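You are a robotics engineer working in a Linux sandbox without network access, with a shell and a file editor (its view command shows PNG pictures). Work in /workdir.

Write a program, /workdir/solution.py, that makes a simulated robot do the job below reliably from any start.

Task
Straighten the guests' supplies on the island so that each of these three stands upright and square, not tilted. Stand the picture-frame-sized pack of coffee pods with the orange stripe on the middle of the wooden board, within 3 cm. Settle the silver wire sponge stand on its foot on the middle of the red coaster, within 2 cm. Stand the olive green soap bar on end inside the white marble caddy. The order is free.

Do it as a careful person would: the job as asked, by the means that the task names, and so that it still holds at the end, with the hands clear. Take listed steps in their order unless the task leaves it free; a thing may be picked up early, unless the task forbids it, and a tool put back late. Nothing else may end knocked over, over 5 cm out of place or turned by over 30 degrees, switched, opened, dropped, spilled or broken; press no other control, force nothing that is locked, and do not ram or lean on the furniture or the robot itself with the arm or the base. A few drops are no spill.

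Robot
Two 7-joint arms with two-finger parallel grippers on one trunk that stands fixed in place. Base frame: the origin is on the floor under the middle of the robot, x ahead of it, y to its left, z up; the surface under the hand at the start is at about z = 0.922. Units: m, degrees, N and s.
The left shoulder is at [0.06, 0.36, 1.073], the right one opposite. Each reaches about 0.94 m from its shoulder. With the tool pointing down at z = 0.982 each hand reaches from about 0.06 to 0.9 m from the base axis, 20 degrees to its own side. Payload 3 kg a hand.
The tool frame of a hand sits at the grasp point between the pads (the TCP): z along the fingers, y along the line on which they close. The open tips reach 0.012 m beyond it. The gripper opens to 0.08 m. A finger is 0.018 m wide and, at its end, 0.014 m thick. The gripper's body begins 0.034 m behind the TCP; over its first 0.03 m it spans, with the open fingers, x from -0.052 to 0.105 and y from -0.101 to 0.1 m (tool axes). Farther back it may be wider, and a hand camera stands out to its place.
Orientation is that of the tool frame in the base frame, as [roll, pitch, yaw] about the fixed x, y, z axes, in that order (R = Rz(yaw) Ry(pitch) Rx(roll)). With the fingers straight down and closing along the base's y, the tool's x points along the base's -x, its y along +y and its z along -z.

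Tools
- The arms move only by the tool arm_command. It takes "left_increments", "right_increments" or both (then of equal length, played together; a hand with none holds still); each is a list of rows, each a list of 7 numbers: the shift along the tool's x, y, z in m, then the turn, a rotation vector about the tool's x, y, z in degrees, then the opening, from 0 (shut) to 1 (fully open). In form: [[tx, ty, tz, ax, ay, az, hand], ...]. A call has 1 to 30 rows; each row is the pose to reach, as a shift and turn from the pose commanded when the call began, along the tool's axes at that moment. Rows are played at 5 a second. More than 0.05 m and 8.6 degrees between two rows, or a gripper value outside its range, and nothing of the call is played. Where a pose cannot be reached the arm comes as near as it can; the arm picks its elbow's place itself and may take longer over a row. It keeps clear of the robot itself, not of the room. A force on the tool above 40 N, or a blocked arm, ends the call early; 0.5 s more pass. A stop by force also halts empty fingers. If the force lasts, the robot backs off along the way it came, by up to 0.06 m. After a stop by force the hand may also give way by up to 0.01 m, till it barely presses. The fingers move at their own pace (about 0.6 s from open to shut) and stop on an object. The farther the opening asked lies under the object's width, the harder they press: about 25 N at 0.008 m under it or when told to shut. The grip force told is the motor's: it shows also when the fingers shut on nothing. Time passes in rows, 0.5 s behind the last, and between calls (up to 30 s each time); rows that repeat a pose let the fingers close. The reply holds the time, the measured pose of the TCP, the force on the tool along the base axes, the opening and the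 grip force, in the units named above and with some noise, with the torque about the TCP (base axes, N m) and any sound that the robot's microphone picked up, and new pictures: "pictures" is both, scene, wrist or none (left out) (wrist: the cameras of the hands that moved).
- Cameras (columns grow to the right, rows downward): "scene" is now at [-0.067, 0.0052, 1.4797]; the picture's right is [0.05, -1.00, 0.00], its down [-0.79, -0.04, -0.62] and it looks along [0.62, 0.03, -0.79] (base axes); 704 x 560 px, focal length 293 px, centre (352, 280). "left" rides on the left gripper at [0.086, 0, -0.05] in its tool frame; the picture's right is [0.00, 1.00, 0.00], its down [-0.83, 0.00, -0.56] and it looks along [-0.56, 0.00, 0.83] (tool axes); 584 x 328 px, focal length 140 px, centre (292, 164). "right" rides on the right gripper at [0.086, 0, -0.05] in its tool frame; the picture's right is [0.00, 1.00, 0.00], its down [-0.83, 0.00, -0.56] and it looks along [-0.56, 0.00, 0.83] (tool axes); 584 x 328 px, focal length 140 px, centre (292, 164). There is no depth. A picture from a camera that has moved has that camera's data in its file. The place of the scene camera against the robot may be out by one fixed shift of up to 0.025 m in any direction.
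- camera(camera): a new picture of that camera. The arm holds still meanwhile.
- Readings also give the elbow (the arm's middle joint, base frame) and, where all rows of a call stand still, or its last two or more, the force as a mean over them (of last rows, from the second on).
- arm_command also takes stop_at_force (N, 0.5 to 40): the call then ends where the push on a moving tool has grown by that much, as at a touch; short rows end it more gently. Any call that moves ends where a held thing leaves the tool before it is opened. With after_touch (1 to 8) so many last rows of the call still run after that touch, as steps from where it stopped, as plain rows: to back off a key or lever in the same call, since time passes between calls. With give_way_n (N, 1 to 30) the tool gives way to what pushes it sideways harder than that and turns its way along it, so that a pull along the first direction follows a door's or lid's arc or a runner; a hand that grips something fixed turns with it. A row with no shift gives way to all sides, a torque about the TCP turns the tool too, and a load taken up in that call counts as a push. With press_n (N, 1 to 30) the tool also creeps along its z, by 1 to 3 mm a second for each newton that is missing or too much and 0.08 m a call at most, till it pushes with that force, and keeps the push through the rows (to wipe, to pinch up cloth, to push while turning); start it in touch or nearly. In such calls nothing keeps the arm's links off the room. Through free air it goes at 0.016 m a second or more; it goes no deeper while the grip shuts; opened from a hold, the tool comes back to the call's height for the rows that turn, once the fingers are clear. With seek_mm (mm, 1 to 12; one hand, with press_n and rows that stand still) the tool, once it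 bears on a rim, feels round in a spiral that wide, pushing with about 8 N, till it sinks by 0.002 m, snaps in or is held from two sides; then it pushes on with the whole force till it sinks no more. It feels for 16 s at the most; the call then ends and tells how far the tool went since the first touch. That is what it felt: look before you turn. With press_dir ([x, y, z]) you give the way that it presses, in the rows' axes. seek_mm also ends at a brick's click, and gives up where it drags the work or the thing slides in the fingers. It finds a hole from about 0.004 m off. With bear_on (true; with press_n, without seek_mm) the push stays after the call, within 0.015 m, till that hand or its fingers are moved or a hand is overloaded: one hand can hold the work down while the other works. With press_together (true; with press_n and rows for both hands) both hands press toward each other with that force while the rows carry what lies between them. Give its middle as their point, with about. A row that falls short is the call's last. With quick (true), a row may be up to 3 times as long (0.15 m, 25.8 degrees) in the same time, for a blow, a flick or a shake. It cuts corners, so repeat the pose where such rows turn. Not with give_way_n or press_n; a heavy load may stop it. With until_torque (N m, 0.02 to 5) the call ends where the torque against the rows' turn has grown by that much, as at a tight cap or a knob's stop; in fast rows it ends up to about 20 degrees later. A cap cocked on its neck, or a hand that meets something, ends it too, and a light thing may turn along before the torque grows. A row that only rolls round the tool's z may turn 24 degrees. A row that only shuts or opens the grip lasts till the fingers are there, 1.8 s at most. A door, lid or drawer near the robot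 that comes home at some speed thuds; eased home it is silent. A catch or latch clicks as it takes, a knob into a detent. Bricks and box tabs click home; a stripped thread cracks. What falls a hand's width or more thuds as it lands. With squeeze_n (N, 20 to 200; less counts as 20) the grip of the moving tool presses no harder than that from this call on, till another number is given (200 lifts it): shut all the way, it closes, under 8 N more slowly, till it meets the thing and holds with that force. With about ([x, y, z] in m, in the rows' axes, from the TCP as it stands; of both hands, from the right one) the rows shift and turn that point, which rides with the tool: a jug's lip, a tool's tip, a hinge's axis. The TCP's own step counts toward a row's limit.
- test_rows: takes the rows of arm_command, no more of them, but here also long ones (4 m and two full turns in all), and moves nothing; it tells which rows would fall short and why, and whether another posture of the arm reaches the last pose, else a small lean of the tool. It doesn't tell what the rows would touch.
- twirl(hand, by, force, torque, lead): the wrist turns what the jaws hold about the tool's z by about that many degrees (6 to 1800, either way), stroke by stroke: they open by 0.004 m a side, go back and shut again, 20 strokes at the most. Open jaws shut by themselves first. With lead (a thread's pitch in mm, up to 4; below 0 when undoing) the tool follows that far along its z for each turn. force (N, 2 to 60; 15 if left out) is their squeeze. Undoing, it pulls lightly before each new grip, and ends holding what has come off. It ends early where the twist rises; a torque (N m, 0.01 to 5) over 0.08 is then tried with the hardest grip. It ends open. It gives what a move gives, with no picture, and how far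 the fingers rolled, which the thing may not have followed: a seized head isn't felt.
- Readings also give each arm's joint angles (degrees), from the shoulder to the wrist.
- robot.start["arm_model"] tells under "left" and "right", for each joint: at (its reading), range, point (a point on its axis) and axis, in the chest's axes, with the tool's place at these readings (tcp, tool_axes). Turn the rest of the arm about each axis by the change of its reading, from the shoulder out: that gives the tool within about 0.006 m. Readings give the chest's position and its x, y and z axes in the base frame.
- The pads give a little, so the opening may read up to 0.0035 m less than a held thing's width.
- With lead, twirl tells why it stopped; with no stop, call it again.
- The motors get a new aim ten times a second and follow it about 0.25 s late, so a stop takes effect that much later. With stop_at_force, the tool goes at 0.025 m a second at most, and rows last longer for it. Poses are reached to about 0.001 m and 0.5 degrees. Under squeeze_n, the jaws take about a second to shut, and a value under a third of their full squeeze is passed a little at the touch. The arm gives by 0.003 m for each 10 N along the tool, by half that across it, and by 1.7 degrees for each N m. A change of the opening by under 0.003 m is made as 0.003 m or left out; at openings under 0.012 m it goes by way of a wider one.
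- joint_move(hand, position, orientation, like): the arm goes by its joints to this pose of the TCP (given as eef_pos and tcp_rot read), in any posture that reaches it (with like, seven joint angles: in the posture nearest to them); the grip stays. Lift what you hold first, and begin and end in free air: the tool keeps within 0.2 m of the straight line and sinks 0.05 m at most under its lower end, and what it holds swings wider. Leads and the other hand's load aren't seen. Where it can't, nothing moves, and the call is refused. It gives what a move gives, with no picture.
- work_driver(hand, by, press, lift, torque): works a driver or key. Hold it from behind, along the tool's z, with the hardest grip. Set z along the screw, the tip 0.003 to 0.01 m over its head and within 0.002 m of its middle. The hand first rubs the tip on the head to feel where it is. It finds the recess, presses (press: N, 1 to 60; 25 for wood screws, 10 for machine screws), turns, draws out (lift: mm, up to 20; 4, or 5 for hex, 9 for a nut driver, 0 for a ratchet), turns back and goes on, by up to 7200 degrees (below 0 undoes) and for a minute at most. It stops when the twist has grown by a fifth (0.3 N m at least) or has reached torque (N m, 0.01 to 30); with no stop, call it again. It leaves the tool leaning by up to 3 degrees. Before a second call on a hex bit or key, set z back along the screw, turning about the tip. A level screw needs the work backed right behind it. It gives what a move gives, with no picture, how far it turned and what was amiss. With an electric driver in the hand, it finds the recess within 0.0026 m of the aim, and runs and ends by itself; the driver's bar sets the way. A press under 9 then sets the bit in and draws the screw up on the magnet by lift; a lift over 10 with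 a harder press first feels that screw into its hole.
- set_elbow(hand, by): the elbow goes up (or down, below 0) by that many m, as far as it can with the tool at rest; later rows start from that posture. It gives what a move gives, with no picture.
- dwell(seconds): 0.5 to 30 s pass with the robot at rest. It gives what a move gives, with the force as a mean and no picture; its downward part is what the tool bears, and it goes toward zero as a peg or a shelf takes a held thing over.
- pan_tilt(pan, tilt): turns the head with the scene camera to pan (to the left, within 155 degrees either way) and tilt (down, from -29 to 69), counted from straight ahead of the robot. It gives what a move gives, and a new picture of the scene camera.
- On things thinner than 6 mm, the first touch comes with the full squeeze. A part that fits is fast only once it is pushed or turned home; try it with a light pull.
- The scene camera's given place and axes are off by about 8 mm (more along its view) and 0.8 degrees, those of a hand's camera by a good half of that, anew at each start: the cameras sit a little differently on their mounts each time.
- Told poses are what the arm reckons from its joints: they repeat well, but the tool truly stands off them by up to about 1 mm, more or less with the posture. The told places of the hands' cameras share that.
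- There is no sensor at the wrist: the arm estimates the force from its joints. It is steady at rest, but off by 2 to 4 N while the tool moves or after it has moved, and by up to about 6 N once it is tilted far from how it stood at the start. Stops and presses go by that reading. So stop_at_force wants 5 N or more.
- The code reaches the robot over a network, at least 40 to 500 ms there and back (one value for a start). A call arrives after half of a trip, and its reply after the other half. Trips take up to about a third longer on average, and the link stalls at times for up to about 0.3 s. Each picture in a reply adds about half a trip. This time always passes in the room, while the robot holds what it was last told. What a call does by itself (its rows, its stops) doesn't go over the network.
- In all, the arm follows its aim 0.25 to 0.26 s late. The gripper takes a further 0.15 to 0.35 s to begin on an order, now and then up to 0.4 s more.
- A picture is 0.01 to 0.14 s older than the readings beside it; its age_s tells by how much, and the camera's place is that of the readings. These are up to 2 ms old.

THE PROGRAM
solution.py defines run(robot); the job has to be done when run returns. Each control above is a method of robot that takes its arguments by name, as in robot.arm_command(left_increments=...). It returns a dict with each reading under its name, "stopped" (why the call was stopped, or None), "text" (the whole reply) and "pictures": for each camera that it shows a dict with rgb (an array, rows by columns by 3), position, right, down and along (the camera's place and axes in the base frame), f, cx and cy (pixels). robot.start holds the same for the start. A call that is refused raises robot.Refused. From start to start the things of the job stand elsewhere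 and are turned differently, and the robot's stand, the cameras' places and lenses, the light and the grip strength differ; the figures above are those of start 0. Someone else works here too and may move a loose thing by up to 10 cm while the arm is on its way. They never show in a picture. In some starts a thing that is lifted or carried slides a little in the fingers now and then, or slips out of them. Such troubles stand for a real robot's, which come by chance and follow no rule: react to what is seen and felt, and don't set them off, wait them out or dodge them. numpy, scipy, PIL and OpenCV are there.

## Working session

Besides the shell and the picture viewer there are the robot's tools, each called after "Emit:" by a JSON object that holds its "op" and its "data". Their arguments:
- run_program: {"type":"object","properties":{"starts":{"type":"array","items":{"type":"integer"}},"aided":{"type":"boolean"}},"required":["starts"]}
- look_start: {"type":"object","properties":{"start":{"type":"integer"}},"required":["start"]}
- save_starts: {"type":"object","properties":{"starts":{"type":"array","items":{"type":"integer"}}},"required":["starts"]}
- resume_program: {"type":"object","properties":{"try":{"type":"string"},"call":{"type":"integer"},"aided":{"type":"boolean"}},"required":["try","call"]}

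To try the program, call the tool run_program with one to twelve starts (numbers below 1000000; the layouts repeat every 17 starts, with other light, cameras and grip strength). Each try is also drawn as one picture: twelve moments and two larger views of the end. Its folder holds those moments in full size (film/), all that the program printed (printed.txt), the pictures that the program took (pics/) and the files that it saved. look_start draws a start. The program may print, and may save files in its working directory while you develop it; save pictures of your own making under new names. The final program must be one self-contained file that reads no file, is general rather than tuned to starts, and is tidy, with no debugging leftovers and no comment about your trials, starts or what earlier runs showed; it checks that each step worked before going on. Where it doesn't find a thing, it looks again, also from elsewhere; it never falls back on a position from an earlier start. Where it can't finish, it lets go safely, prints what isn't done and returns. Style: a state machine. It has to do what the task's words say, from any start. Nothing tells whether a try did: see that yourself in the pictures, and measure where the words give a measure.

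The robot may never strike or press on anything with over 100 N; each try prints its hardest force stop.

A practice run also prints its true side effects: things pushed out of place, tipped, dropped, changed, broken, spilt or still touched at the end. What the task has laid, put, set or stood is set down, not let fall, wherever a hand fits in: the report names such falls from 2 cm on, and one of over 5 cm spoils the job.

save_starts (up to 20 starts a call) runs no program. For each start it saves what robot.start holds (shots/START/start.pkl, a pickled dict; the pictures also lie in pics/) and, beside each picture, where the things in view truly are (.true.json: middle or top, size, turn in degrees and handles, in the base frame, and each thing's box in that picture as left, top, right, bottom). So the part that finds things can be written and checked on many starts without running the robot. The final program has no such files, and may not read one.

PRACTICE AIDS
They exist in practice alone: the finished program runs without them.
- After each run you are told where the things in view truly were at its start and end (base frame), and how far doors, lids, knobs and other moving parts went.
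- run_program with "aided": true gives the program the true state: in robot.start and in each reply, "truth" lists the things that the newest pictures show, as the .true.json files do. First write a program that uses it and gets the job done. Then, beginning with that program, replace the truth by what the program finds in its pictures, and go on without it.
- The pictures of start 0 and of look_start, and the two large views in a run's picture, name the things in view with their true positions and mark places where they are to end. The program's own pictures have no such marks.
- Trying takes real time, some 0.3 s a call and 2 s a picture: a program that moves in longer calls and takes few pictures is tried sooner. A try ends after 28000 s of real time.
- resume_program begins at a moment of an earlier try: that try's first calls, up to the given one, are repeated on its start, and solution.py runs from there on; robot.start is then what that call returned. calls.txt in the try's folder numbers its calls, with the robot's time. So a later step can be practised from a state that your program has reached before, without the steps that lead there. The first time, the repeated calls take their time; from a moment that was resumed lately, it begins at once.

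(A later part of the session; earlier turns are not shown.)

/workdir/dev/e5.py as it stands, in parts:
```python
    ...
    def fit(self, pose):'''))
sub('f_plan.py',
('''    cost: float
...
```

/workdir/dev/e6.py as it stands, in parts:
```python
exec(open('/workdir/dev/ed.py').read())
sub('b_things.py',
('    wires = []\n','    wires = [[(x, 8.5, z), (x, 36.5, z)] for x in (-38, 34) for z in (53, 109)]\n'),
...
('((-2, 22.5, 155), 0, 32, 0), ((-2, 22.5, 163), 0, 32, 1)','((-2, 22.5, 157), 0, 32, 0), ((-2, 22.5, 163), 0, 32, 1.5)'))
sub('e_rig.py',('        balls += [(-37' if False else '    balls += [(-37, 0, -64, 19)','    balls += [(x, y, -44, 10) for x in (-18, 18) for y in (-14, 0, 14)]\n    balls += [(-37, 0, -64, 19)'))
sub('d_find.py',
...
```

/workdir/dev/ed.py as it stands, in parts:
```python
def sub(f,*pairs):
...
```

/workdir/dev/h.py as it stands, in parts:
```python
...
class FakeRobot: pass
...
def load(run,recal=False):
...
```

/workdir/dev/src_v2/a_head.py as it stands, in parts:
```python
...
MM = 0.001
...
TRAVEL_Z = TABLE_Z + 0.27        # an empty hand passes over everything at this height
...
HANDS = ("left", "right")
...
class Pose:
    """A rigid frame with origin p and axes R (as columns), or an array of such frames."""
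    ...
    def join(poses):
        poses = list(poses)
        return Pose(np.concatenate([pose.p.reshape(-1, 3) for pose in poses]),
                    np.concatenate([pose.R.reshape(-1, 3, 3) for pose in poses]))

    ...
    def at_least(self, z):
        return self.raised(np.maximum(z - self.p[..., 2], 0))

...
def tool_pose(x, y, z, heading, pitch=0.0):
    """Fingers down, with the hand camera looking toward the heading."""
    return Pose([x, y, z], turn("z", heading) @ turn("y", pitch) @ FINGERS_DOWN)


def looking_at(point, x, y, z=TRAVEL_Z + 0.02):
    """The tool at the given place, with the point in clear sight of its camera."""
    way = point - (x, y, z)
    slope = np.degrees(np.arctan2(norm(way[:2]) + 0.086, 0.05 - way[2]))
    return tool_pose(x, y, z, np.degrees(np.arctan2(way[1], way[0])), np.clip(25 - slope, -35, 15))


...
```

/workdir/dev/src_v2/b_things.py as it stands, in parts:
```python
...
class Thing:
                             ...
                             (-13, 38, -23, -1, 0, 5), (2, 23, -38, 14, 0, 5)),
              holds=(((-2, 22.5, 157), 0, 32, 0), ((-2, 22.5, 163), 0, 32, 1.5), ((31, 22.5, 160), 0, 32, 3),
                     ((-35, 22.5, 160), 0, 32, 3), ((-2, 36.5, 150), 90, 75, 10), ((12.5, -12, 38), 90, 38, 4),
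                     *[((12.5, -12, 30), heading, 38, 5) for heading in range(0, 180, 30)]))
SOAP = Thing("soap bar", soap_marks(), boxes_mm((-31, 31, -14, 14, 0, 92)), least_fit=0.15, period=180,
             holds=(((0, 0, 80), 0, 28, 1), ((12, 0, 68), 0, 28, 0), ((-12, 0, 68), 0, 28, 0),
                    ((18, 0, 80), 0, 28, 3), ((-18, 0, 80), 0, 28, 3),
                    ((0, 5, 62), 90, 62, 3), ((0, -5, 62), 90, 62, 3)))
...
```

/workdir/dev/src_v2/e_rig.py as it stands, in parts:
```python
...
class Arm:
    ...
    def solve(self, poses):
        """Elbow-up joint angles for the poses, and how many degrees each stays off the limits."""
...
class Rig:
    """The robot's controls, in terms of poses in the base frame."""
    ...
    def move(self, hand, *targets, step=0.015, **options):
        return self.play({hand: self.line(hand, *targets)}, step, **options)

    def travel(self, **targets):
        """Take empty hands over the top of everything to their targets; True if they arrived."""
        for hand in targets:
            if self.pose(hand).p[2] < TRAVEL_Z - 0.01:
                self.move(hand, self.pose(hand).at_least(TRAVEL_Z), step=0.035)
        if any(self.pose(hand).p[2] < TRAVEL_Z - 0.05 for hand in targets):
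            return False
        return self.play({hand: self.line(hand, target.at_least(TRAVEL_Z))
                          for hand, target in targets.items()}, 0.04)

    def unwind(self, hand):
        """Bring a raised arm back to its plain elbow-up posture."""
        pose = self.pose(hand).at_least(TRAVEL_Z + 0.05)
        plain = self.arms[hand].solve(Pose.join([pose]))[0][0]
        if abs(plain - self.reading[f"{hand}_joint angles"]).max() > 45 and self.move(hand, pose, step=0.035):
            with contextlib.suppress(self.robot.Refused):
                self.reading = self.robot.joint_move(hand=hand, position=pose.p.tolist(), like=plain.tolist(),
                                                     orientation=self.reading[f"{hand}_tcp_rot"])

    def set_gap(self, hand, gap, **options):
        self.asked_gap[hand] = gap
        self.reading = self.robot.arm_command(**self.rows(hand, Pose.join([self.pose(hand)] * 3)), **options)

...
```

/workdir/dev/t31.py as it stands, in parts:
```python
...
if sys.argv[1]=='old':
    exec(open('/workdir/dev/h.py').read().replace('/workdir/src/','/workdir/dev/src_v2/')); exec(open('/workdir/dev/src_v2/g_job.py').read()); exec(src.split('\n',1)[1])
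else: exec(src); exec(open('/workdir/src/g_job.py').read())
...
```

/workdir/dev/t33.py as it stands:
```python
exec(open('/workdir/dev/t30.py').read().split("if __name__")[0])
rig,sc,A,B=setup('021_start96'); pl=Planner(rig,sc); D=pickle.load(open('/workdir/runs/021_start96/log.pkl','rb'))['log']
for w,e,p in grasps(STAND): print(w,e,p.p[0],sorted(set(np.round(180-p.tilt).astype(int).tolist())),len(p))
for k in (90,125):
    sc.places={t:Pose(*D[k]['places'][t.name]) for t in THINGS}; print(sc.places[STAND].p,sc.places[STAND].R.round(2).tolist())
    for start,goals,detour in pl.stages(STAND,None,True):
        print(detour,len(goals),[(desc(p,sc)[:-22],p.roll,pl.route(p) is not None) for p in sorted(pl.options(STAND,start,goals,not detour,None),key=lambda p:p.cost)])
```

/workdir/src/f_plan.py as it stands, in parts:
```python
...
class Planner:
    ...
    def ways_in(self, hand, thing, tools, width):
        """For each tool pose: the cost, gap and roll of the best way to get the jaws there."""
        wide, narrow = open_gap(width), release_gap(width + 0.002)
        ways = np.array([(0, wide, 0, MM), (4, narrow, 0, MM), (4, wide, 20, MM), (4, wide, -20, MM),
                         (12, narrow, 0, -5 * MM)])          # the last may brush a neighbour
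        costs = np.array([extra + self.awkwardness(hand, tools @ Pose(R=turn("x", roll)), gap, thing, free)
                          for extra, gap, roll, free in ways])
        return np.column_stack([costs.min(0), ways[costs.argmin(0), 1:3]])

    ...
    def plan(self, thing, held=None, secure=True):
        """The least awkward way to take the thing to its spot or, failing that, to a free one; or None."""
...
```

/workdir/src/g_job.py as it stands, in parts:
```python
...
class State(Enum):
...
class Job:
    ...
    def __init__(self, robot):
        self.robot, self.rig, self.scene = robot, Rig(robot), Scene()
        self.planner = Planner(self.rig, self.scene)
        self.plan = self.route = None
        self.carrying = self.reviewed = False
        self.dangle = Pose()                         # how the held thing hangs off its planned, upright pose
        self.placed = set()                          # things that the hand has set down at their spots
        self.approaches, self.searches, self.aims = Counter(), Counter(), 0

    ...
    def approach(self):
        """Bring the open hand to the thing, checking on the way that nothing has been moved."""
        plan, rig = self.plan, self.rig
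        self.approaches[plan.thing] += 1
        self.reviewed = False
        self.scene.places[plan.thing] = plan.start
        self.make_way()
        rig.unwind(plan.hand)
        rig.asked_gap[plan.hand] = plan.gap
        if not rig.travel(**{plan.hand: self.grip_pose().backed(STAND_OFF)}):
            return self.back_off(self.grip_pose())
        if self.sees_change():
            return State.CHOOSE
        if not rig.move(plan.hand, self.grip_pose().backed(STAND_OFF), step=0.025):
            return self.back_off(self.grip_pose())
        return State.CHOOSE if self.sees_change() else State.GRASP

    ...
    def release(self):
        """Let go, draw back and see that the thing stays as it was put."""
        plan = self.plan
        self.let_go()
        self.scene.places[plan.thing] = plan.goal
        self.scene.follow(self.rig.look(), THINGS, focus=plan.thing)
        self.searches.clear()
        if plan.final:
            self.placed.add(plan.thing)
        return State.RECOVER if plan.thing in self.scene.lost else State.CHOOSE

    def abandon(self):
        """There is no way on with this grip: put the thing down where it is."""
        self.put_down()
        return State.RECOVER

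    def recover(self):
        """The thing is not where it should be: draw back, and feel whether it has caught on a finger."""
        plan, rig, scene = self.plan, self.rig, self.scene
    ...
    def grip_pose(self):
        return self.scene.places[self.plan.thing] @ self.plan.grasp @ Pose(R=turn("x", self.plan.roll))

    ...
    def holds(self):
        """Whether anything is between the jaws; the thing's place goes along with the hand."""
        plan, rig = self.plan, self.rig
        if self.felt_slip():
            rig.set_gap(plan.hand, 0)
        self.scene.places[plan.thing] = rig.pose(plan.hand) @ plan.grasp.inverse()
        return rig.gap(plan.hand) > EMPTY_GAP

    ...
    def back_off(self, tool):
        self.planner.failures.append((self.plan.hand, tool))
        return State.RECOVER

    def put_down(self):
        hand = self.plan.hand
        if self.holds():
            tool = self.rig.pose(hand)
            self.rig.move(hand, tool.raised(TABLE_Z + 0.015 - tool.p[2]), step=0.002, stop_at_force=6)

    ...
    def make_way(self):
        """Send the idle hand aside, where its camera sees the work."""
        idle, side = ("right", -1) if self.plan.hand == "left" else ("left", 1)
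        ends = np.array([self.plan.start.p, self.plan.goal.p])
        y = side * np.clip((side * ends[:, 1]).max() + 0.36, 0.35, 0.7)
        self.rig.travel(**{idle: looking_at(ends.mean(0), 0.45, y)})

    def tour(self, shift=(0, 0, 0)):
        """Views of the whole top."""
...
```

View /workdir/dev/a.png

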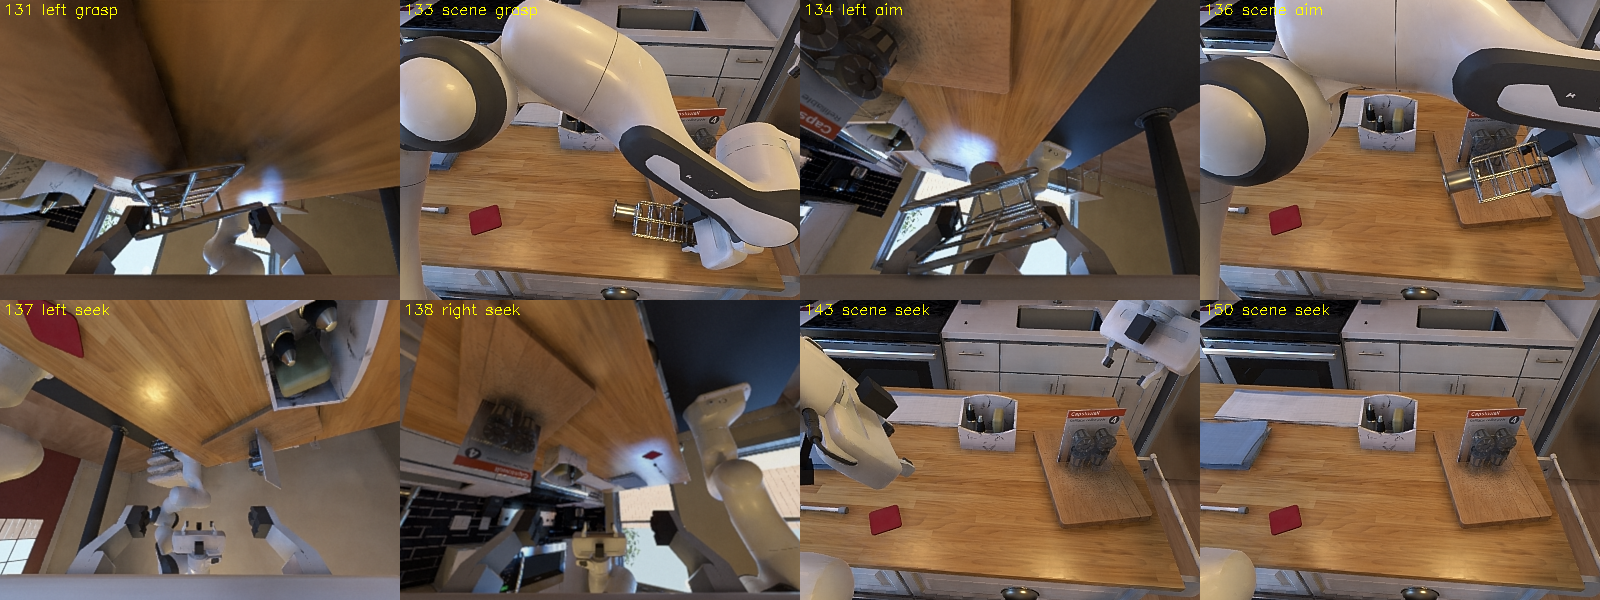

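```bash
cd /workdir && python - <<'E'
exec(open('/workdir/dev/ed.py').read())
sub('f_plan.py',
("""                         (12, narrow, 0, -5 * MM)])          # the last may brush a neighbour
""","""                         (12, narrow, 0, -5 * MM)])          # the last may brush a neighbour
        ways = ways[(ways[:, 2] == 0) | (width < 0.04)]      # rolled jaws would wedge a wide thing by its edges
"""))
sub('b_things.py',
("              holds=(((-2, 22.5, 157)","SOAP = Thing(","""              holds=(((-2, 22.5, 157), 0, 32, 0), ((-2, 22.5, 163), 0, 32, 1.5),
                     ((31, 22.5, 160), 0, 32, 3), ((-35, 22.5, 160), 0, 32, 3),
                     ((-2, 31, 145), 90, 75, 8), ((-2, 36.5, 150), 90, 75, 12),
                     ((12.5, -12, 38), 90, 38, 4), ((12.5, -7, 18), 90, 38, 6),
                     *[((12.5, -12, 30), heading, 38, 5) for heading in (30, 60, 120, 150)]))
"""))
sub('e_rig.py',
("""                self.move(hand, self.pose(hand).at_least(TRAVEL_Z), step=0.035)
""","""                self.move(hand, self.pose(hand).at_least(TRAVEL_Z), step=0.035)
            self.unwind(hand, beyond=90)
"""),
("    def unwind(self, hand):","    def set_gap(",'''    def unwind(self, hand, beyond):
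        """Bring a raised arm back to its plain elbow-up posture, if a joint is off that by so many degrees."""
        pose = self.pose(hand).at_least(TRAVEL_Z + 0.05)
        poses = Pose.join([pose, *[tool_pose(*pose.p, heading) for heading in range(0, 360, 90)]])
        postures, room = self.arms[hand].solve(poses)
        k = np.minimum(room, 10).argmax()
        if abs(postures[k] - self.reading[f"{hand}_joint angles"]).max() < beyond:
            return
        self.move(hand, pose, step=0.035)
        if self.pose(hand).p[2] > TRAVEL_Z - 0.05:
            orientation = Rotation.from_matrix(poses.R[k]).as_euler("xyz", degrees=True)
            with contextlib.suppress(self.robot.Refused):
                self.reading = self.robot.joint_move(hand=hand, position=pose.p.tolist(),
                                                     orientation=orientation.tolist(), like=postures[k].tolist())

'''))
sub('g_job.py',
("""        self.make_way()
        rig.unwind(plan.hand)
""","""        if not self.make_way():
            return self.back_off(self.grip_pose())
        rig.unwind(plan.hand, beyond=45)
"""),
('''where its camera sees the work."""''','''where its camera sees the work; True if it is out of the way."""'''),
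("""        self.rig.travel(**{idle: looking_at(ends.mean(0), 0.45, y)})
""","""        self.rig.travel(**{idle: looking_at(ends.mean(0), 0.45, y)})
        return side * (y - self.rig.pose(idle).p[1]) < 0.1
"""),
("""        self.put_down()
        return State.RECOVER
""","""        self.put_down()
        if self.holds():
            self.placed.add(self.plan.thing)
        return State.RECOVER
"""),
("things that the hand has set down at their spots","things that the hand has set down, and not let fall"),
("""        if plan.final:
            self.placed.add(plan.thing)
""","""        self.placed.add(plan.thing)
"""))
E
python dev/t33.py; python - <<'E'
exec(open('/workdir/dev/h.py').read())
# how often would the travel-time unwinding fire in normal runs?
n=Counter()
for f in sorted(glob.glob('/workdir/runs/01[049]*/log.pkl')):
    D=pickle.load(open(f,'rb')); r=FakeRobot(); r.start=D['start']; rig=Rig(r); g=None; out=[]
    for l in [dict(group=0,reading=D['start'],tag='start')]+D['log']:
        if l['group']==g: continue
        g=l['group']; rig.reading=l['reading']
        for h in HANDS:
            if rig.pose(h).p[2]<1.15: continue
            pose=rig.pose(h).at_least(TRAVEL_Z+.05); poses=Pose.join([pose,*[tool_pose(*pose.p,a) for a in range(0,360,90)]])
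            q,room=rig.arms[h].solve(poses); k=np.minimum(room,10).argmax(); d=abs(q[k]-rig.reading[h+'_joint angles'])
            n['all']+=1
            if d.max()>90: n[l['tag'],h,int(k>0),int(d.argmax())]+=1
print(n)
E
```

```text
0.032 0 [-0.002   0.0225  0.157 ] [0, 10] 6
0.032 1.5 [-0.002   0.0225  0.163 ] [0, 10, 20] 10
0.032 3 [0.031  0.0225 0.16  ] [0, 10, 20, 30, 40, 50, 60, 90, 125] 19
0.032 3 [-0.035   0.0225  0.16  ] [0, 10, 20, 30, 40, 50, 60, 90, 125] 19
0.075 8 [-0.002  0.031  0.145] [50, 60, 90, 125] 8
0.075 12 [-0.002   0.0365  0.15  ] [20, 30, 40, 50, 60, 90, 125] 14
0.038 4 [ 0.0125 -0.012   0.038 ] [40, 50, 60, 90] 6
0.038 6 [ 0.0125 -0.007   0.018 ] [90, 125] 4
0.038 5 [ 0.0125 -0.012   0.03  ] [90] 2
0.038 5 [ 0.0125 -0.012   0.03  ] [90] 2
0.038 5 [ 0.0125 -0.012   0.03  ] [90] 2
0.038 5 [ 0.0125 -0.012   0.03  ] [90] 2
[0.34003647 0.02805843 0.96032753] [[0.98, 0.03, 0.2], [0.2, -0.13, -0.97], [0.0, 0.99, -0.13]]
0 4 []
30 96 []
40 74 [('right w38 lean125 cost7.8 fi', np.float64(0.0), True), ('left w38 lean125 cost7.9 fi', np.float64(0.0), True), ('right w75 lean125 cost10.8 fi', np.float64(0.0), True), ('right w75 lean125 cost14.8 fi', np.float64(0.0), True)]
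[0.29970836 0.007761   0.95805385] [[0.86, -0.5, -0.02], [-0.08, -0.1, -0.99], [0.5, 0.86, -0.13]]
0 4 []
30 96 []
40 61 [('left w75 lean90 cost16.2 fi', np.float64(0.0), True)]
Counter({'all': 975, ('approach', 'right', 0, 2): 8, ('review', 'right', 0, 2): 8, ('aim', 'right', 0, 2): 5, ('grasp', 'right', 0, 2): 4, ('release', 'right', 0, 2): 4, ('review', 'left', 0, 2): 4, ('seek', 'left', 0, 2): 3, ('approach', 'left', 0, 0): 3, ('seek', 'right', 1, 0): 2, ('approach', 'left', 0, 2): 2, ('review', 'right', 0, 0): 2, ('seek', 'left', 0, 0): 1, ('review', 'left', 0, 0): 1, ('grasp', 'left', 0, 2): 1, ('aim', 'left', 0, 2): 1, ('release', 'left', 0, 2): 1, ('seek', 'left', 1, 6): 1})
```

```bash
cd /workdir && ls . src dev && wc -l src/* && cat dev/build.sh && cat dev/trouble.py dev/trace.py
```

```text
.:
dev
pics
runs
shots
solution.py
src
start0

dev:
a.png
aided.py
b.png
base.py
build.sh
c1.png
c2.png
c3.png
cal0.py
cal1.py
calls.py
col.pkl
crop.py
drops.py
e1.py
e2.py
e3.py
e4.py
e5.py
e6.py
ed.py
final_v1.py
final_v2.py
h.py
l.sh
ls.py
m0.png
m002.pkl
m1.png
m2.png
m4.png
m5.png
mont.py
o0.txt
o1.txt
only.py
pat.py
pinch.py
rect.py
rect2.py
rect3.py
show.py
src_v1
src_v2
t1.py
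t10.py
t11.py
t12.py
t13.py
t14.py
t15.py
t16.py
t17.py
t18.py
t19.py
t2.py
t20.py
t21.py
t22.py
t23.py
t24.py
t25.py
t26.py
t27.py
t28.py
t3.py
t30.py
t31.py
t32.py
t33.py
t34.py
t4.py
t5.py
t6.py
t6_0.pkl
t6_1.pkl
t7.py
t7_a.pkl
t7_b.pkl
t7s.py
t8.py
t9.py
trace.py
trouble.py

src:
a_head.py
b_things.py
c_view.py
d_find.py
e_rig.py
f_plan.py
g_job.py
  145 src/a_head.py
  194 src/b_things.py
  200 src/c_view.py
  232 src/d_find.py
  199 src/e_rig.py
  215 src/f_plan.py
  351 src/g_job.py
 1536 total
cd /workdir; cat src/[a-g]_*.py "$@" > solution.py; python -c "import solution"; wc -l solution.py

import os
START=int((os.getcwd()+' start0').split('start')[1].split()[0])
# thing, share of route, tilt axis in thing frame, degrees
DROPS={
 98:[(SOAP,.4,'x',35)], 86:[(SOAP,.35,'x',-35)], 88:[(SOAP,.3,'y',50)], 89:[(SOAP,.25,'x',35)], 91:[(SOAP,.4,'y',-50)], 96:[(SOAP,.3,'x',-35)],
}.get(START,[])
_carry=Job.carry
def carry(self):
    plan,rig=self.plan,self.rig
    for d in DROPS:
        if d[0] is plan.thing:
            DROPS.remove(d); R=self.route[:max(3,round(d[1]*len(self.route)))]
            rig.play({plan.hand:R},step=.018,degrees=5)
            if not self.holds(): return State.RECOVER
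            P=self.scene.places[plan.thing]
            if d[3]: rig.move(plan.hand,P@Pose(R=turn(d[2],d[3]))@plan.grasp)
            T=rig.pose(plan.hand); rig.set_gap(plan.hand,.08 if d[3] else plan.width+.012)
            if d[3] or plan.thing is not SOAP: rig.move(plan.hand,T.backed(.07))
            rig.set_gap(plan.hand,0); TRAIL.append('!DROP'); log('DROP',d[1:])
            return State.RECOVER
    return _carry(self)
Job.carry=carry


import pickle, time, traceback
LOG=[]; TRUTH={}; TAG=['survey']
NAMES={'pack of refillable pods':PACK,'wire sponge stand':STAND,'olive soap bar':SOAP,'wooden board':BOARD,'silicone coaster':COASTER,'marble caddy':CADDY}
def log(*a): print(*a,file=open('log.txt','a'))
def _look(self,cameras=CAMERAS):
    out=[]
    for c in cameras:
        r=self.robot.camera(camera=c)
        for t in r.get('truth',[]):
            if t['name'] in NAMES: TRUTH[NAMES[t['name']].name]=t
        LOG.append(dict(camera=c,pic=r['pictures'][c],reading={k:v for k,v in self.reading.items() if k not in('pictures','truth')},tag=TAG[0],places={t.name:(p.p,p.R) for t,p in JOB.scene.places.items()}))
        out.append(View(c,r['pictures'][c],self))
    for l in LOG[-len(cameras):]: l['truth']=dict(TRUTH); l['group']=len(LOG)
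    return out
Rig.look=_look
_play=Rig.play
def play(self,*a,**k):
    ok=_play(self,*a,**k)
    if not ok: log('   play:',(self.reading['stopped'] or '')[:90],[x[:170] for x in self.reading['text'].split('\n') if 'reach' in x or 'sound' in x.lower()])
    return ok
Rig.play=play
def fmt(t,p): return '%s(%.0f %.0f %.0f y%.0f t%.0f)'%(t.name[:4],*(p(t.middle)*1e3),p.yaw,p.tilt)
TRAIL=[]
def traced(name):
    f=getattr(Job,name)
    def g(self):
        TAG[0]=name; b=dict(self.scene.places); t0=time.process_time(); n=f(self); P=self.scene.places; p=self.plan
        ch=[fmt(t,P[t])+(' true%s y%s t%s'%(TRUTH[t.name]['centre'],TRUTH[t.name]['yaw'],TRUTH[t.name]['tilt']) if t.name in TRUTH else '') for t in P if b.get(t) is not P[t]]
        log('%5.0f %s>%s v%d cpu%.1f'%(self.rig.reading['time_s'],name,n.name,len(LOG),time.process_time()-t0),*ch,*['LOST '+t.name for t in self.scene.lost],
            '%s %s w%.0f lean%.0f cost%.1f final%d %s'%(p.thing.name,p.hand,p.width*1e3,180-p.grasp.tilt,p.cost,p.final,fmt(p.thing,p.goal)) if p and name in('choose','aim') else '', 'gap%.1f d%.0f'%(1e3*self.rig.gap(p.hand),self.dangle.tilt) if p and self.carrying else '')
        if name=='choose' and n.name=='APPROACH': TRAIL.append(' '+p.thing.name[:2]+'~'*(not p.final))
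        if name=='tip_up': TRAIL.append('T%.0f'%self.dangle.tilt)
        if name=='aim' and not p.final: TRAIL.append('-')
        if name=='recover' and n.name=='AIM': TRAIL.append('H')
        if n.name=='RECOVER': TRAIL.append('!'+name[:3])
        if name=='approach' and n.name=='CHOOSE': TRAIL.append('M')
        if name=='seek': TRAIL.append('?'+''.join('%s%.0f'%(t.name[:2],P[t].tilt) for t in P if t not in b))
        return n
    setattr(Job,name,g)
for s in State:
    if s.name!='DONE': traced(s.name.lower())
def run(robot):
    global JOB
    JOB=Job(robot)
    try: JOB.run()
    except Exception: log(traceback.format_exc()); print(traceback.format_exc()[-400:])
    print(''.join(TRAIL))
    pickle.dump(dict(start={k:v for k,v in robot.start.items() if k!='pictures'},log=LOG,room=JOB.scene.room_map,mounts={k:(m.p,m.R) for k,m in JOB.rig.mounts.items()}),open('log.pkl','wb'))
```

```bash
cd /workdir && cat src/g_job.py
```

```text
# ------------------------------------------------------------------------------ the job

TOUR = (((0.30, 0.27, 1.20, -10, 15), (0.30, -0.15, 1.24, 10, 15)),       # viewpoints, left and right
        ((0.56, 0.26, 1.26, -150, 0), (0.56, -0.16, 1.21, 150, 0)),
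        ((0.42, 0.40, 1.27, -80, -5), (0.42, -0.32, 1.27, 80, -5)))
PRIORITY = {PACK: 3, SOAP: 11, STAND: 0}
PRIORITY_OF_FALLEN = 50
MOST_APPROACHES = 14
MOST_SEARCHES = 3
MOST_AIMS = 8
MOST_STEPS = 400
MOST_TILT = 4
MOST_OFFSET = {PACK: 0.02, SOAP: 0.02, STAND: 0.007}


class State(Enum):
    SURVEY = auto()
    SEEK = auto()
    CHOOSE = auto()
    APPROACH = auto()
    GRASP = auto()
    CARRY = auto()
    AIM = auto()
    SET_DOWN = auto()
    TIP_UP = auto()
    RELEASE = auto()
    ABANDON = auto()
    RECOVER = auto()
    REVIEW = auto()
    FINISH = auto()
    DONE = auto()


class Job:
    """The state machine.  Each state is the method of that name, which returns the next state."""

    def __init__(self, robot):
        self.robot, self.rig, self.scene = robot, Rig(robot), Scene()
        self.planner = Planner(self.rig, self.scene)
        self.plan = self.route = None
        self.carrying = self.reviewed = False
        self.dangle = Pose()                         # how the held thing hangs off its planned, upright pose
        self.placed = set()                          # things that the hand has set down, and not let fall
        self.approaches, self.searches, self.aims = Counter(), Counter(), 0

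    def run(self):
        state, steps = State.SURVEY, 0
        while state is not State.DONE:
            steps += 1
            if steps == MOST_STEPS:
                state = State.FINISH
            try:
                state = getattr(self, state.name.lower())()
            except Exception as error:               # whatever it is, nothing may be left hanging in the hand
                print(f"Cannot go on from {state.name}: {error!r}")
                state = State.DONE if state is State.FINISH else State.FINISH

    # -------------------------------------------------------------------------- states

    def survey(self):
        """Look from all round, true up the cameras and find the things."""
        self.rig.reading = self.robot.pan_tilt(pan=4, tilt=48)
        views = self.rig.look() + self.tour()
        calibrate(views, self.rig.mounts)
        for thing in THINGS:
            self.scene.find(thing, views, WHOLE_TOP, fallen=False)
        self.scene.chart(views)
        return State.CHOOSE

    def seek(self):
        """Look for a lost thing: first closely where it was last seen, then all over from new places."""
        thing = self.to_seek()[0]
        before, earlier = self.scene.lost[thing], self.searches[thing]
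        if before is not None and not earlier:
            point = before(thing.middle)
            views, spots, doubt = self.circle(point), around(point, 0.2), 0.6
        else:
            shift = (0.08 * (-1) ** earlier, 0, 0.03 * earlier)
            views, spots, doubt = self.tour(shift), self.scene.island(), 1.0
        self.scene.follow(views, THINGS)
        self.scene.find(thing, views, spots, thing in TASKS, doubt)
        self.searches[thing] = earlier + 1 if thing in self.scene.lost else 0
        if before is not None and not self.scene.has_left(thing, before):
            self.scene.steady.add(thing)
        return State.CHOOSE

    def choose(self):
        """Take on a thing that has fallen, before others are put in its way, or else the easiest."""
        if self.to_seek():
            return State.SEEK
        plans = [self.planner.plan(thing) for thing in TASKS if self.is_due(thing)]
        self.plan = min(filter(None, plans), key=self.rank, default=None)
        if self.plan:
            return State.APPROACH
        return State.FINISH if self.reviewed else State.REVIEW

    def approach(self):
        """Bring the open hand to the thing, checking on the way that nothing has been moved."""
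        plan, rig = self.plan, self.rig
        self.approaches[plan.thing] += 1
        self.reviewed = False
        self.scene.places[plan.thing] = plan.start
        if not self.make_way():
            return self.back_off(self.grip_pose())
        rig.unwind(plan.hand, beyond=45)
        rig.asked_gap[plan.hand] = plan.gap
        if not rig.travel(**{plan.hand: self.grip_pose().backed(STAND_OFF)}):
            return self.back_off(self.grip_pose())
        if self.sees_change():
            return State.CHOOSE
        if not rig.move(plan.hand, self.grip_pose().backed(STAND_OFF), step=0.025):
            return self.back_off(self.grip_pose())
        return State.CHOOSE if self.sees_change() else State.GRASP

    def grasp(self):
        """Ease the fingers round the thing, shut them and check that it is between them."""
        plan, rig, grip = self.plan, self.rig, self.grip_pose()
        if not rig.move(plan.hand, grip.backed(STAND_OFF), grip, step=0.004, stop_at_force=7):
            if not rig.is_at(plan.hand, grip):
                return self.back_off(grip)
            rig.move(plan.hand, rig.pose(plan.hand).backed(0.002))
        tool = rig.pose(plan.hand)
        plan.grasp = Pose(self.scene.places[plan.thing].inverse()(tool.p), plan.grasp.R)
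        plan.start = tool @ plan.grasp.inverse()
        self.route = self.planner.route(plan)
        if self.route is None:
            return self.back_off(grip)
        if self.sees_change():
            return State.RECOVER
        self.placed.discard(plan.thing)
        self.scene.steady.discard(plan.thing)
        rig.set_gap(plan.hand, 0, squeeze_n=plan.thing.squeeze)
        wedged = 0.012 * bool(plan.roll)             # rolled jaws shut fully only once the thing is off the top
        if not self.holds() or not -0.006 < rig.gap(plan.hand) - plan.width < 0.006 + wedged:
            return self.back_off(grip)
        self.carrying, self.aims = True, 0
        return State.CARRY

    def carry(self):
        """Follow the route, but stop for another look before it climbs over anything tall."""
        plan, route = self.plan, self.route
        climb = np.flatnonzero(route.p[:, 2] > route.p[1, 2] + 0.04)
        if len(climb) and norm((route.p[climb[0]] - route.p[0])[:2]) > 0.1:
            route = route[:np.flatnonzero(route.p[:climb[0], 2] < route.p[1, 2] + 0.01)[-1] + 1]
        if not self.rig.play({plan.hand: route}, step=0.014, degrees=5) and not self.felt_slip():
            self.planner.failures.append((plan.hand, plan.goal @ plan.grasp))
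        return State.AIM if self.holds() else State.RECOVER

    def aim(self):
        """See how the thing sits in the hand and where its goal is now."""
        plan, scene, rig = self.plan, self.scene, self.rig
        thing, support, tool = plan.thing, TASKS[plan.thing][0], rig.pose(plan.hand)
        self.aims += 1
        views, pinched = rig.look(), self.pinches()
        scene.places[thing], self.dangle = scene.places[thing] @ self.dangle, Pose()
        seen = scene.follow_in_hand(views, thing, tool, askew=pinched or thing is STAND)
        if (pinched and not seen) or self.aims > MOST_AIMS:
            return State.ABANDON
        scene.follow(views, self.planner.others(thing), focus=support)
        place = scene.places[thing]
        if pinched and place.tilt < 35:              # it would swing back if it were turned upright in the air
            scene.places[thing] = thing.tipping_up(place)[-1] @ place
            self.dangle = scene.places[thing].inverse() @ place
        plan.grasp = scene.places[thing].inverse() @ tool
        nearly_there = plan.final and norm((plan.goal.p - place.p)[:2]) < 0.12
        firm = not pinched and box_distance(plan.grasp.p, thing.boxes) < 0.004
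        self.plan = self.planner.plan(thing, held=plan, secure=firm or nearly_there) or plan
        if self.plan is plan:
            return State.ABANDON
        self.route = self.planner.route(self.plan)
        rig.set_gap(plan.hand, 0)
        if not self.holds():
            return State.RECOVER
        return State.SET_DOWN if norm((self.route.p[-1] - tool.p)[:2]) < 0.015 else State.CARRY

    def set_down(self):
        """Lower the thing until it is felt to stand."""
        plan, rig = self.plan, self.rig
        above, goal = rig.pose(plan.hand), plan.goal @ plan.grasp
        if rig.move(plan.hand, goal.at_least(above.p[2]), goal.raised(0.008), step=0.004, stop_at_force=7):
            rig.move(plan.hand, goal.raised(-0.015), step=0.001, stop_at_force=5)
        touched = rig.reading["stopped"] and not self.felt_slip()
        if touched and rig.pose(plan.hand).p[2] < goal.p[2] + 0.012:
            return State.TIP_UP if self.dangle.tilt > 1 else State.RELEASE
        if self.holds():
            self.planner.failures.append((plan.hand, goal))
            rig.move(plan.hand, rig.pose(plan.hand).raised(0.005))
        return State.AIM if self.holds() else State.RECOVER

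    def tip_up(self):
        """Tip a thing that hung askew onto its foot, now that the foot's edge is down."""
        plan, tool = self.plan, self.rig.pose(self.plan.hand)
        motion = plan.thing.tipping_up(tool @ plan.grasp.inverse() @ self.dangle)
        arrived = self.rig.play({plan.hand: motion @ tool}, step=0.003, degrees=2, stop_at_force=12)
        return State.RELEASE if arrived else State.RECOVER

    def release(self):
        """Let go, draw back and see that the thing stays as it was put."""
        plan = self.plan
        self.let_go()
        self.scene.places[plan.thing] = plan.goal
        self.scene.follow(self.rig.look(), THINGS, focus=plan.thing)
        self.searches.clear()
        self.placed.add(plan.thing)
        return State.RECOVER if plan.thing in self.scene.lost else State.CHOOSE

    def abandon(self):
        """There is no way on with this grip: put the thing down where it is."""
        self.put_down()
        if self.holds():
            self.placed.add(self.plan.thing)
        return State.RECOVER

    def recover(self):
        """The thing is not where it should be: draw back, and feel whether it has caught on a finger."""
        plan, rig, scene = self.plan, self.rig, self.scene
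        self.let_go()
        if plan.thing in scene.places:
            scene.lose(plan.thing)
        if rig.move(plan.hand, rig.pose(plan.hand).at_least(TRAVEL_Z - 0.04), step=0.025):
            rig.set_gap(plan.hand, 0)
            if rig.gap(plan.hand) > EMPTY_GAP:
                del scene.lost[plan.thing]
                self.carrying = self.holds()
                return State.AIM
        rig.asked_gap[plan.hand] = FULL_GAP
        return State.CHOOSE

    def review(self):
        """With the hands clear, look at everything once more from all round."""
        views = self.tour()
        for thing in [thing for thing in THINGS if thing in self.scene.places]:
            spots = around(self.scene.middle(thing), 0.12)
            self.scene.lose(thing)
            self.scene.find(thing, views, spots, fallen=thing in TASKS, doubt=0.6)
        self.reviewed = True
        return State.CHOOSE

    def finish(self):
        """Put down whatever is still held, and say what is not done."""
        if self.carrying:
            self.put_down()
            self.let_go()
        for thing, (support, _) in TASKS.items():
            if not self.is_done(thing):
                print(f"Not done: the {thing.name} does not stand at its place ({support.name}).")
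        return State.DONE

    # -------------------------------------------------------------------------- steps and checks

    def to_seek(self):
        return [thing for thing in self.scene.lost if self.searches[thing] < MOST_SEARCHES]

    @staticmethod
    def rank(plan):
        return plan.cost - PRIORITY[plan.thing] - PRIORITY_OF_FALLEN * (plan.start.tilt > FALLEN_TILT)

    def is_due(self, thing):
        """Whether to move the thing now; one that has fallen is stood up even if its spot is not in sight."""
        places = self.scene.places
        return (thing in places and (TASKS[thing][0] in places or places[thing].tilt > MOST_TILT)
                and not self.is_done(thing) and self.approaches[thing] < MOST_APPROACHES)

    def is_done(self, thing):
        (support, spot), places = TASKS[thing], self.scene.places
        if thing not in self.placed or thing not in places or support not in places:
            return False
        pose = places[support].inverse() @ places[thing]
        offset = pose(thing.base) - spot
        return pose.tilt < MOST_TILT and abs(offset[2]) < 0.006 and norm(offset[:2]) < MOST_OFFSET[thing]

    def grip_pose(self):
        return self.scene.places[self.plan.thing] @ self.plan.grasp @ Pose(R=turn("x", self.plan.roll))

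    def felt_slip(self):
        return "left the tool" in (self.rig.reading["stopped"] or "")

    def pinches(self):
        """Whether the jaws have lost the planned hold and have the thing by a wire or a corner."""
        return abs(self.rig.gap(self.plan.hand) - self.plan.width) > 0.004

    def holds(self):
        """Whether anything is between the jaws; the thing's place goes along with the hand."""
        plan, rig = self.plan, self.rig
        if self.felt_slip():
            rig.set_gap(plan.hand, 0)
        self.scene.places[plan.thing] = rig.pose(plan.hand) @ plan.grasp.inverse()
        return rig.gap(plan.hand) > EMPTY_GAP

    def sees_change(self):
        """Look again; True if a thing is no longer about where the plan has it."""
        before = dict(self.scene.places)
        self.scene.follow(self.rig.look(), THINGS, focus=self.plan.thing)
        return any(self.scene.has_left(thing, place) for thing, place in before.items())

    def back_off(self, tool):
        self.planner.failures.append((self.plan.hand, tool))
        return State.RECOVER

    def put_down(self):
        hand = self.plan.hand
        if self.holds():
            tool = self.rig.pose(hand)
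            self.rig.move(hand, tool.raised(TABLE_Z + 0.015 - tool.p[2]), step=0.002, stop_at_force=6)

    def let_go(self):
        """Open as far as there is room for, and draw the hand back along its fingers."""
        plan, rig, tool = self.plan, self.rig, self.rig.pose(self.plan.hand)
        if rig.asked_gap[plan.hand] == 0 and rig.gap(plan.hand) > EMPTY_GAP:
            width, pinched = rig.gap(plan.hand), self.pinches()
            balls = gripper_balls(open_gap(width))
            room = clearance(tool(balls[:, :3]), balls[:, 3], self.planner.others(plan.thing))
            rig.set_gap(plan.hand, release_gap(width))
            if room > 0.005 and not pinched:
                rig.set_gap(plan.hand, open_gap(width))
        rig.move(plan.hand, tool.backed(STAND_OFF))
        rig.asked_gap[plan.hand] = FULL_GAP
        self.carrying, self.dangle = False, Pose()

    def make_way(self):
        """Send the idle hand aside, where its camera sees the work; True if it is out of the way."""
        idle, side = ("right", -1) if self.plan.hand == "left" else ("left", 1)
        ends = np.array([self.plan.start.p, self.plan.goal.p])
        y = side * np.clip((side * ends[:, 1]).max() + 0.36, 0.35, 0.7)
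        self.rig.travel(**{idle: looking_at(ends.mean(0), 0.45, y)})
        return side * (y - self.rig.pose(idle).p[1]) < 0.1

    def tour(self, shift=(0, 0, 0)):
        """Views of the whole top."""
        return self.views_from([[Pose(shift) @ tool_pose(*place) for place in stop] for stop in TOUR])

    def circle(self, point):
        """Views from all round one point."""
        x, y = np.clip(point[:2], (0.33, -0.3), (0.55, 0.35))
        return self.views_from([(looking_at(point, x + ahead, y + 0.19), looking_at(point, x - ahead, y - 0.19))
                                for ahead in (0.13, 0, -0.13)])

    def views_from(self, stops):
        views = []
        for left, right in stops:
            if not self.rig.travel(left=left, right=right):
                self.rig.travel(left=left)
                self.rig.travel(right=right)
            views += self.rig.look(HANDS)
        return views + self.rig.look(["scene"])


def run(robot):
    Job(robot).run()
```

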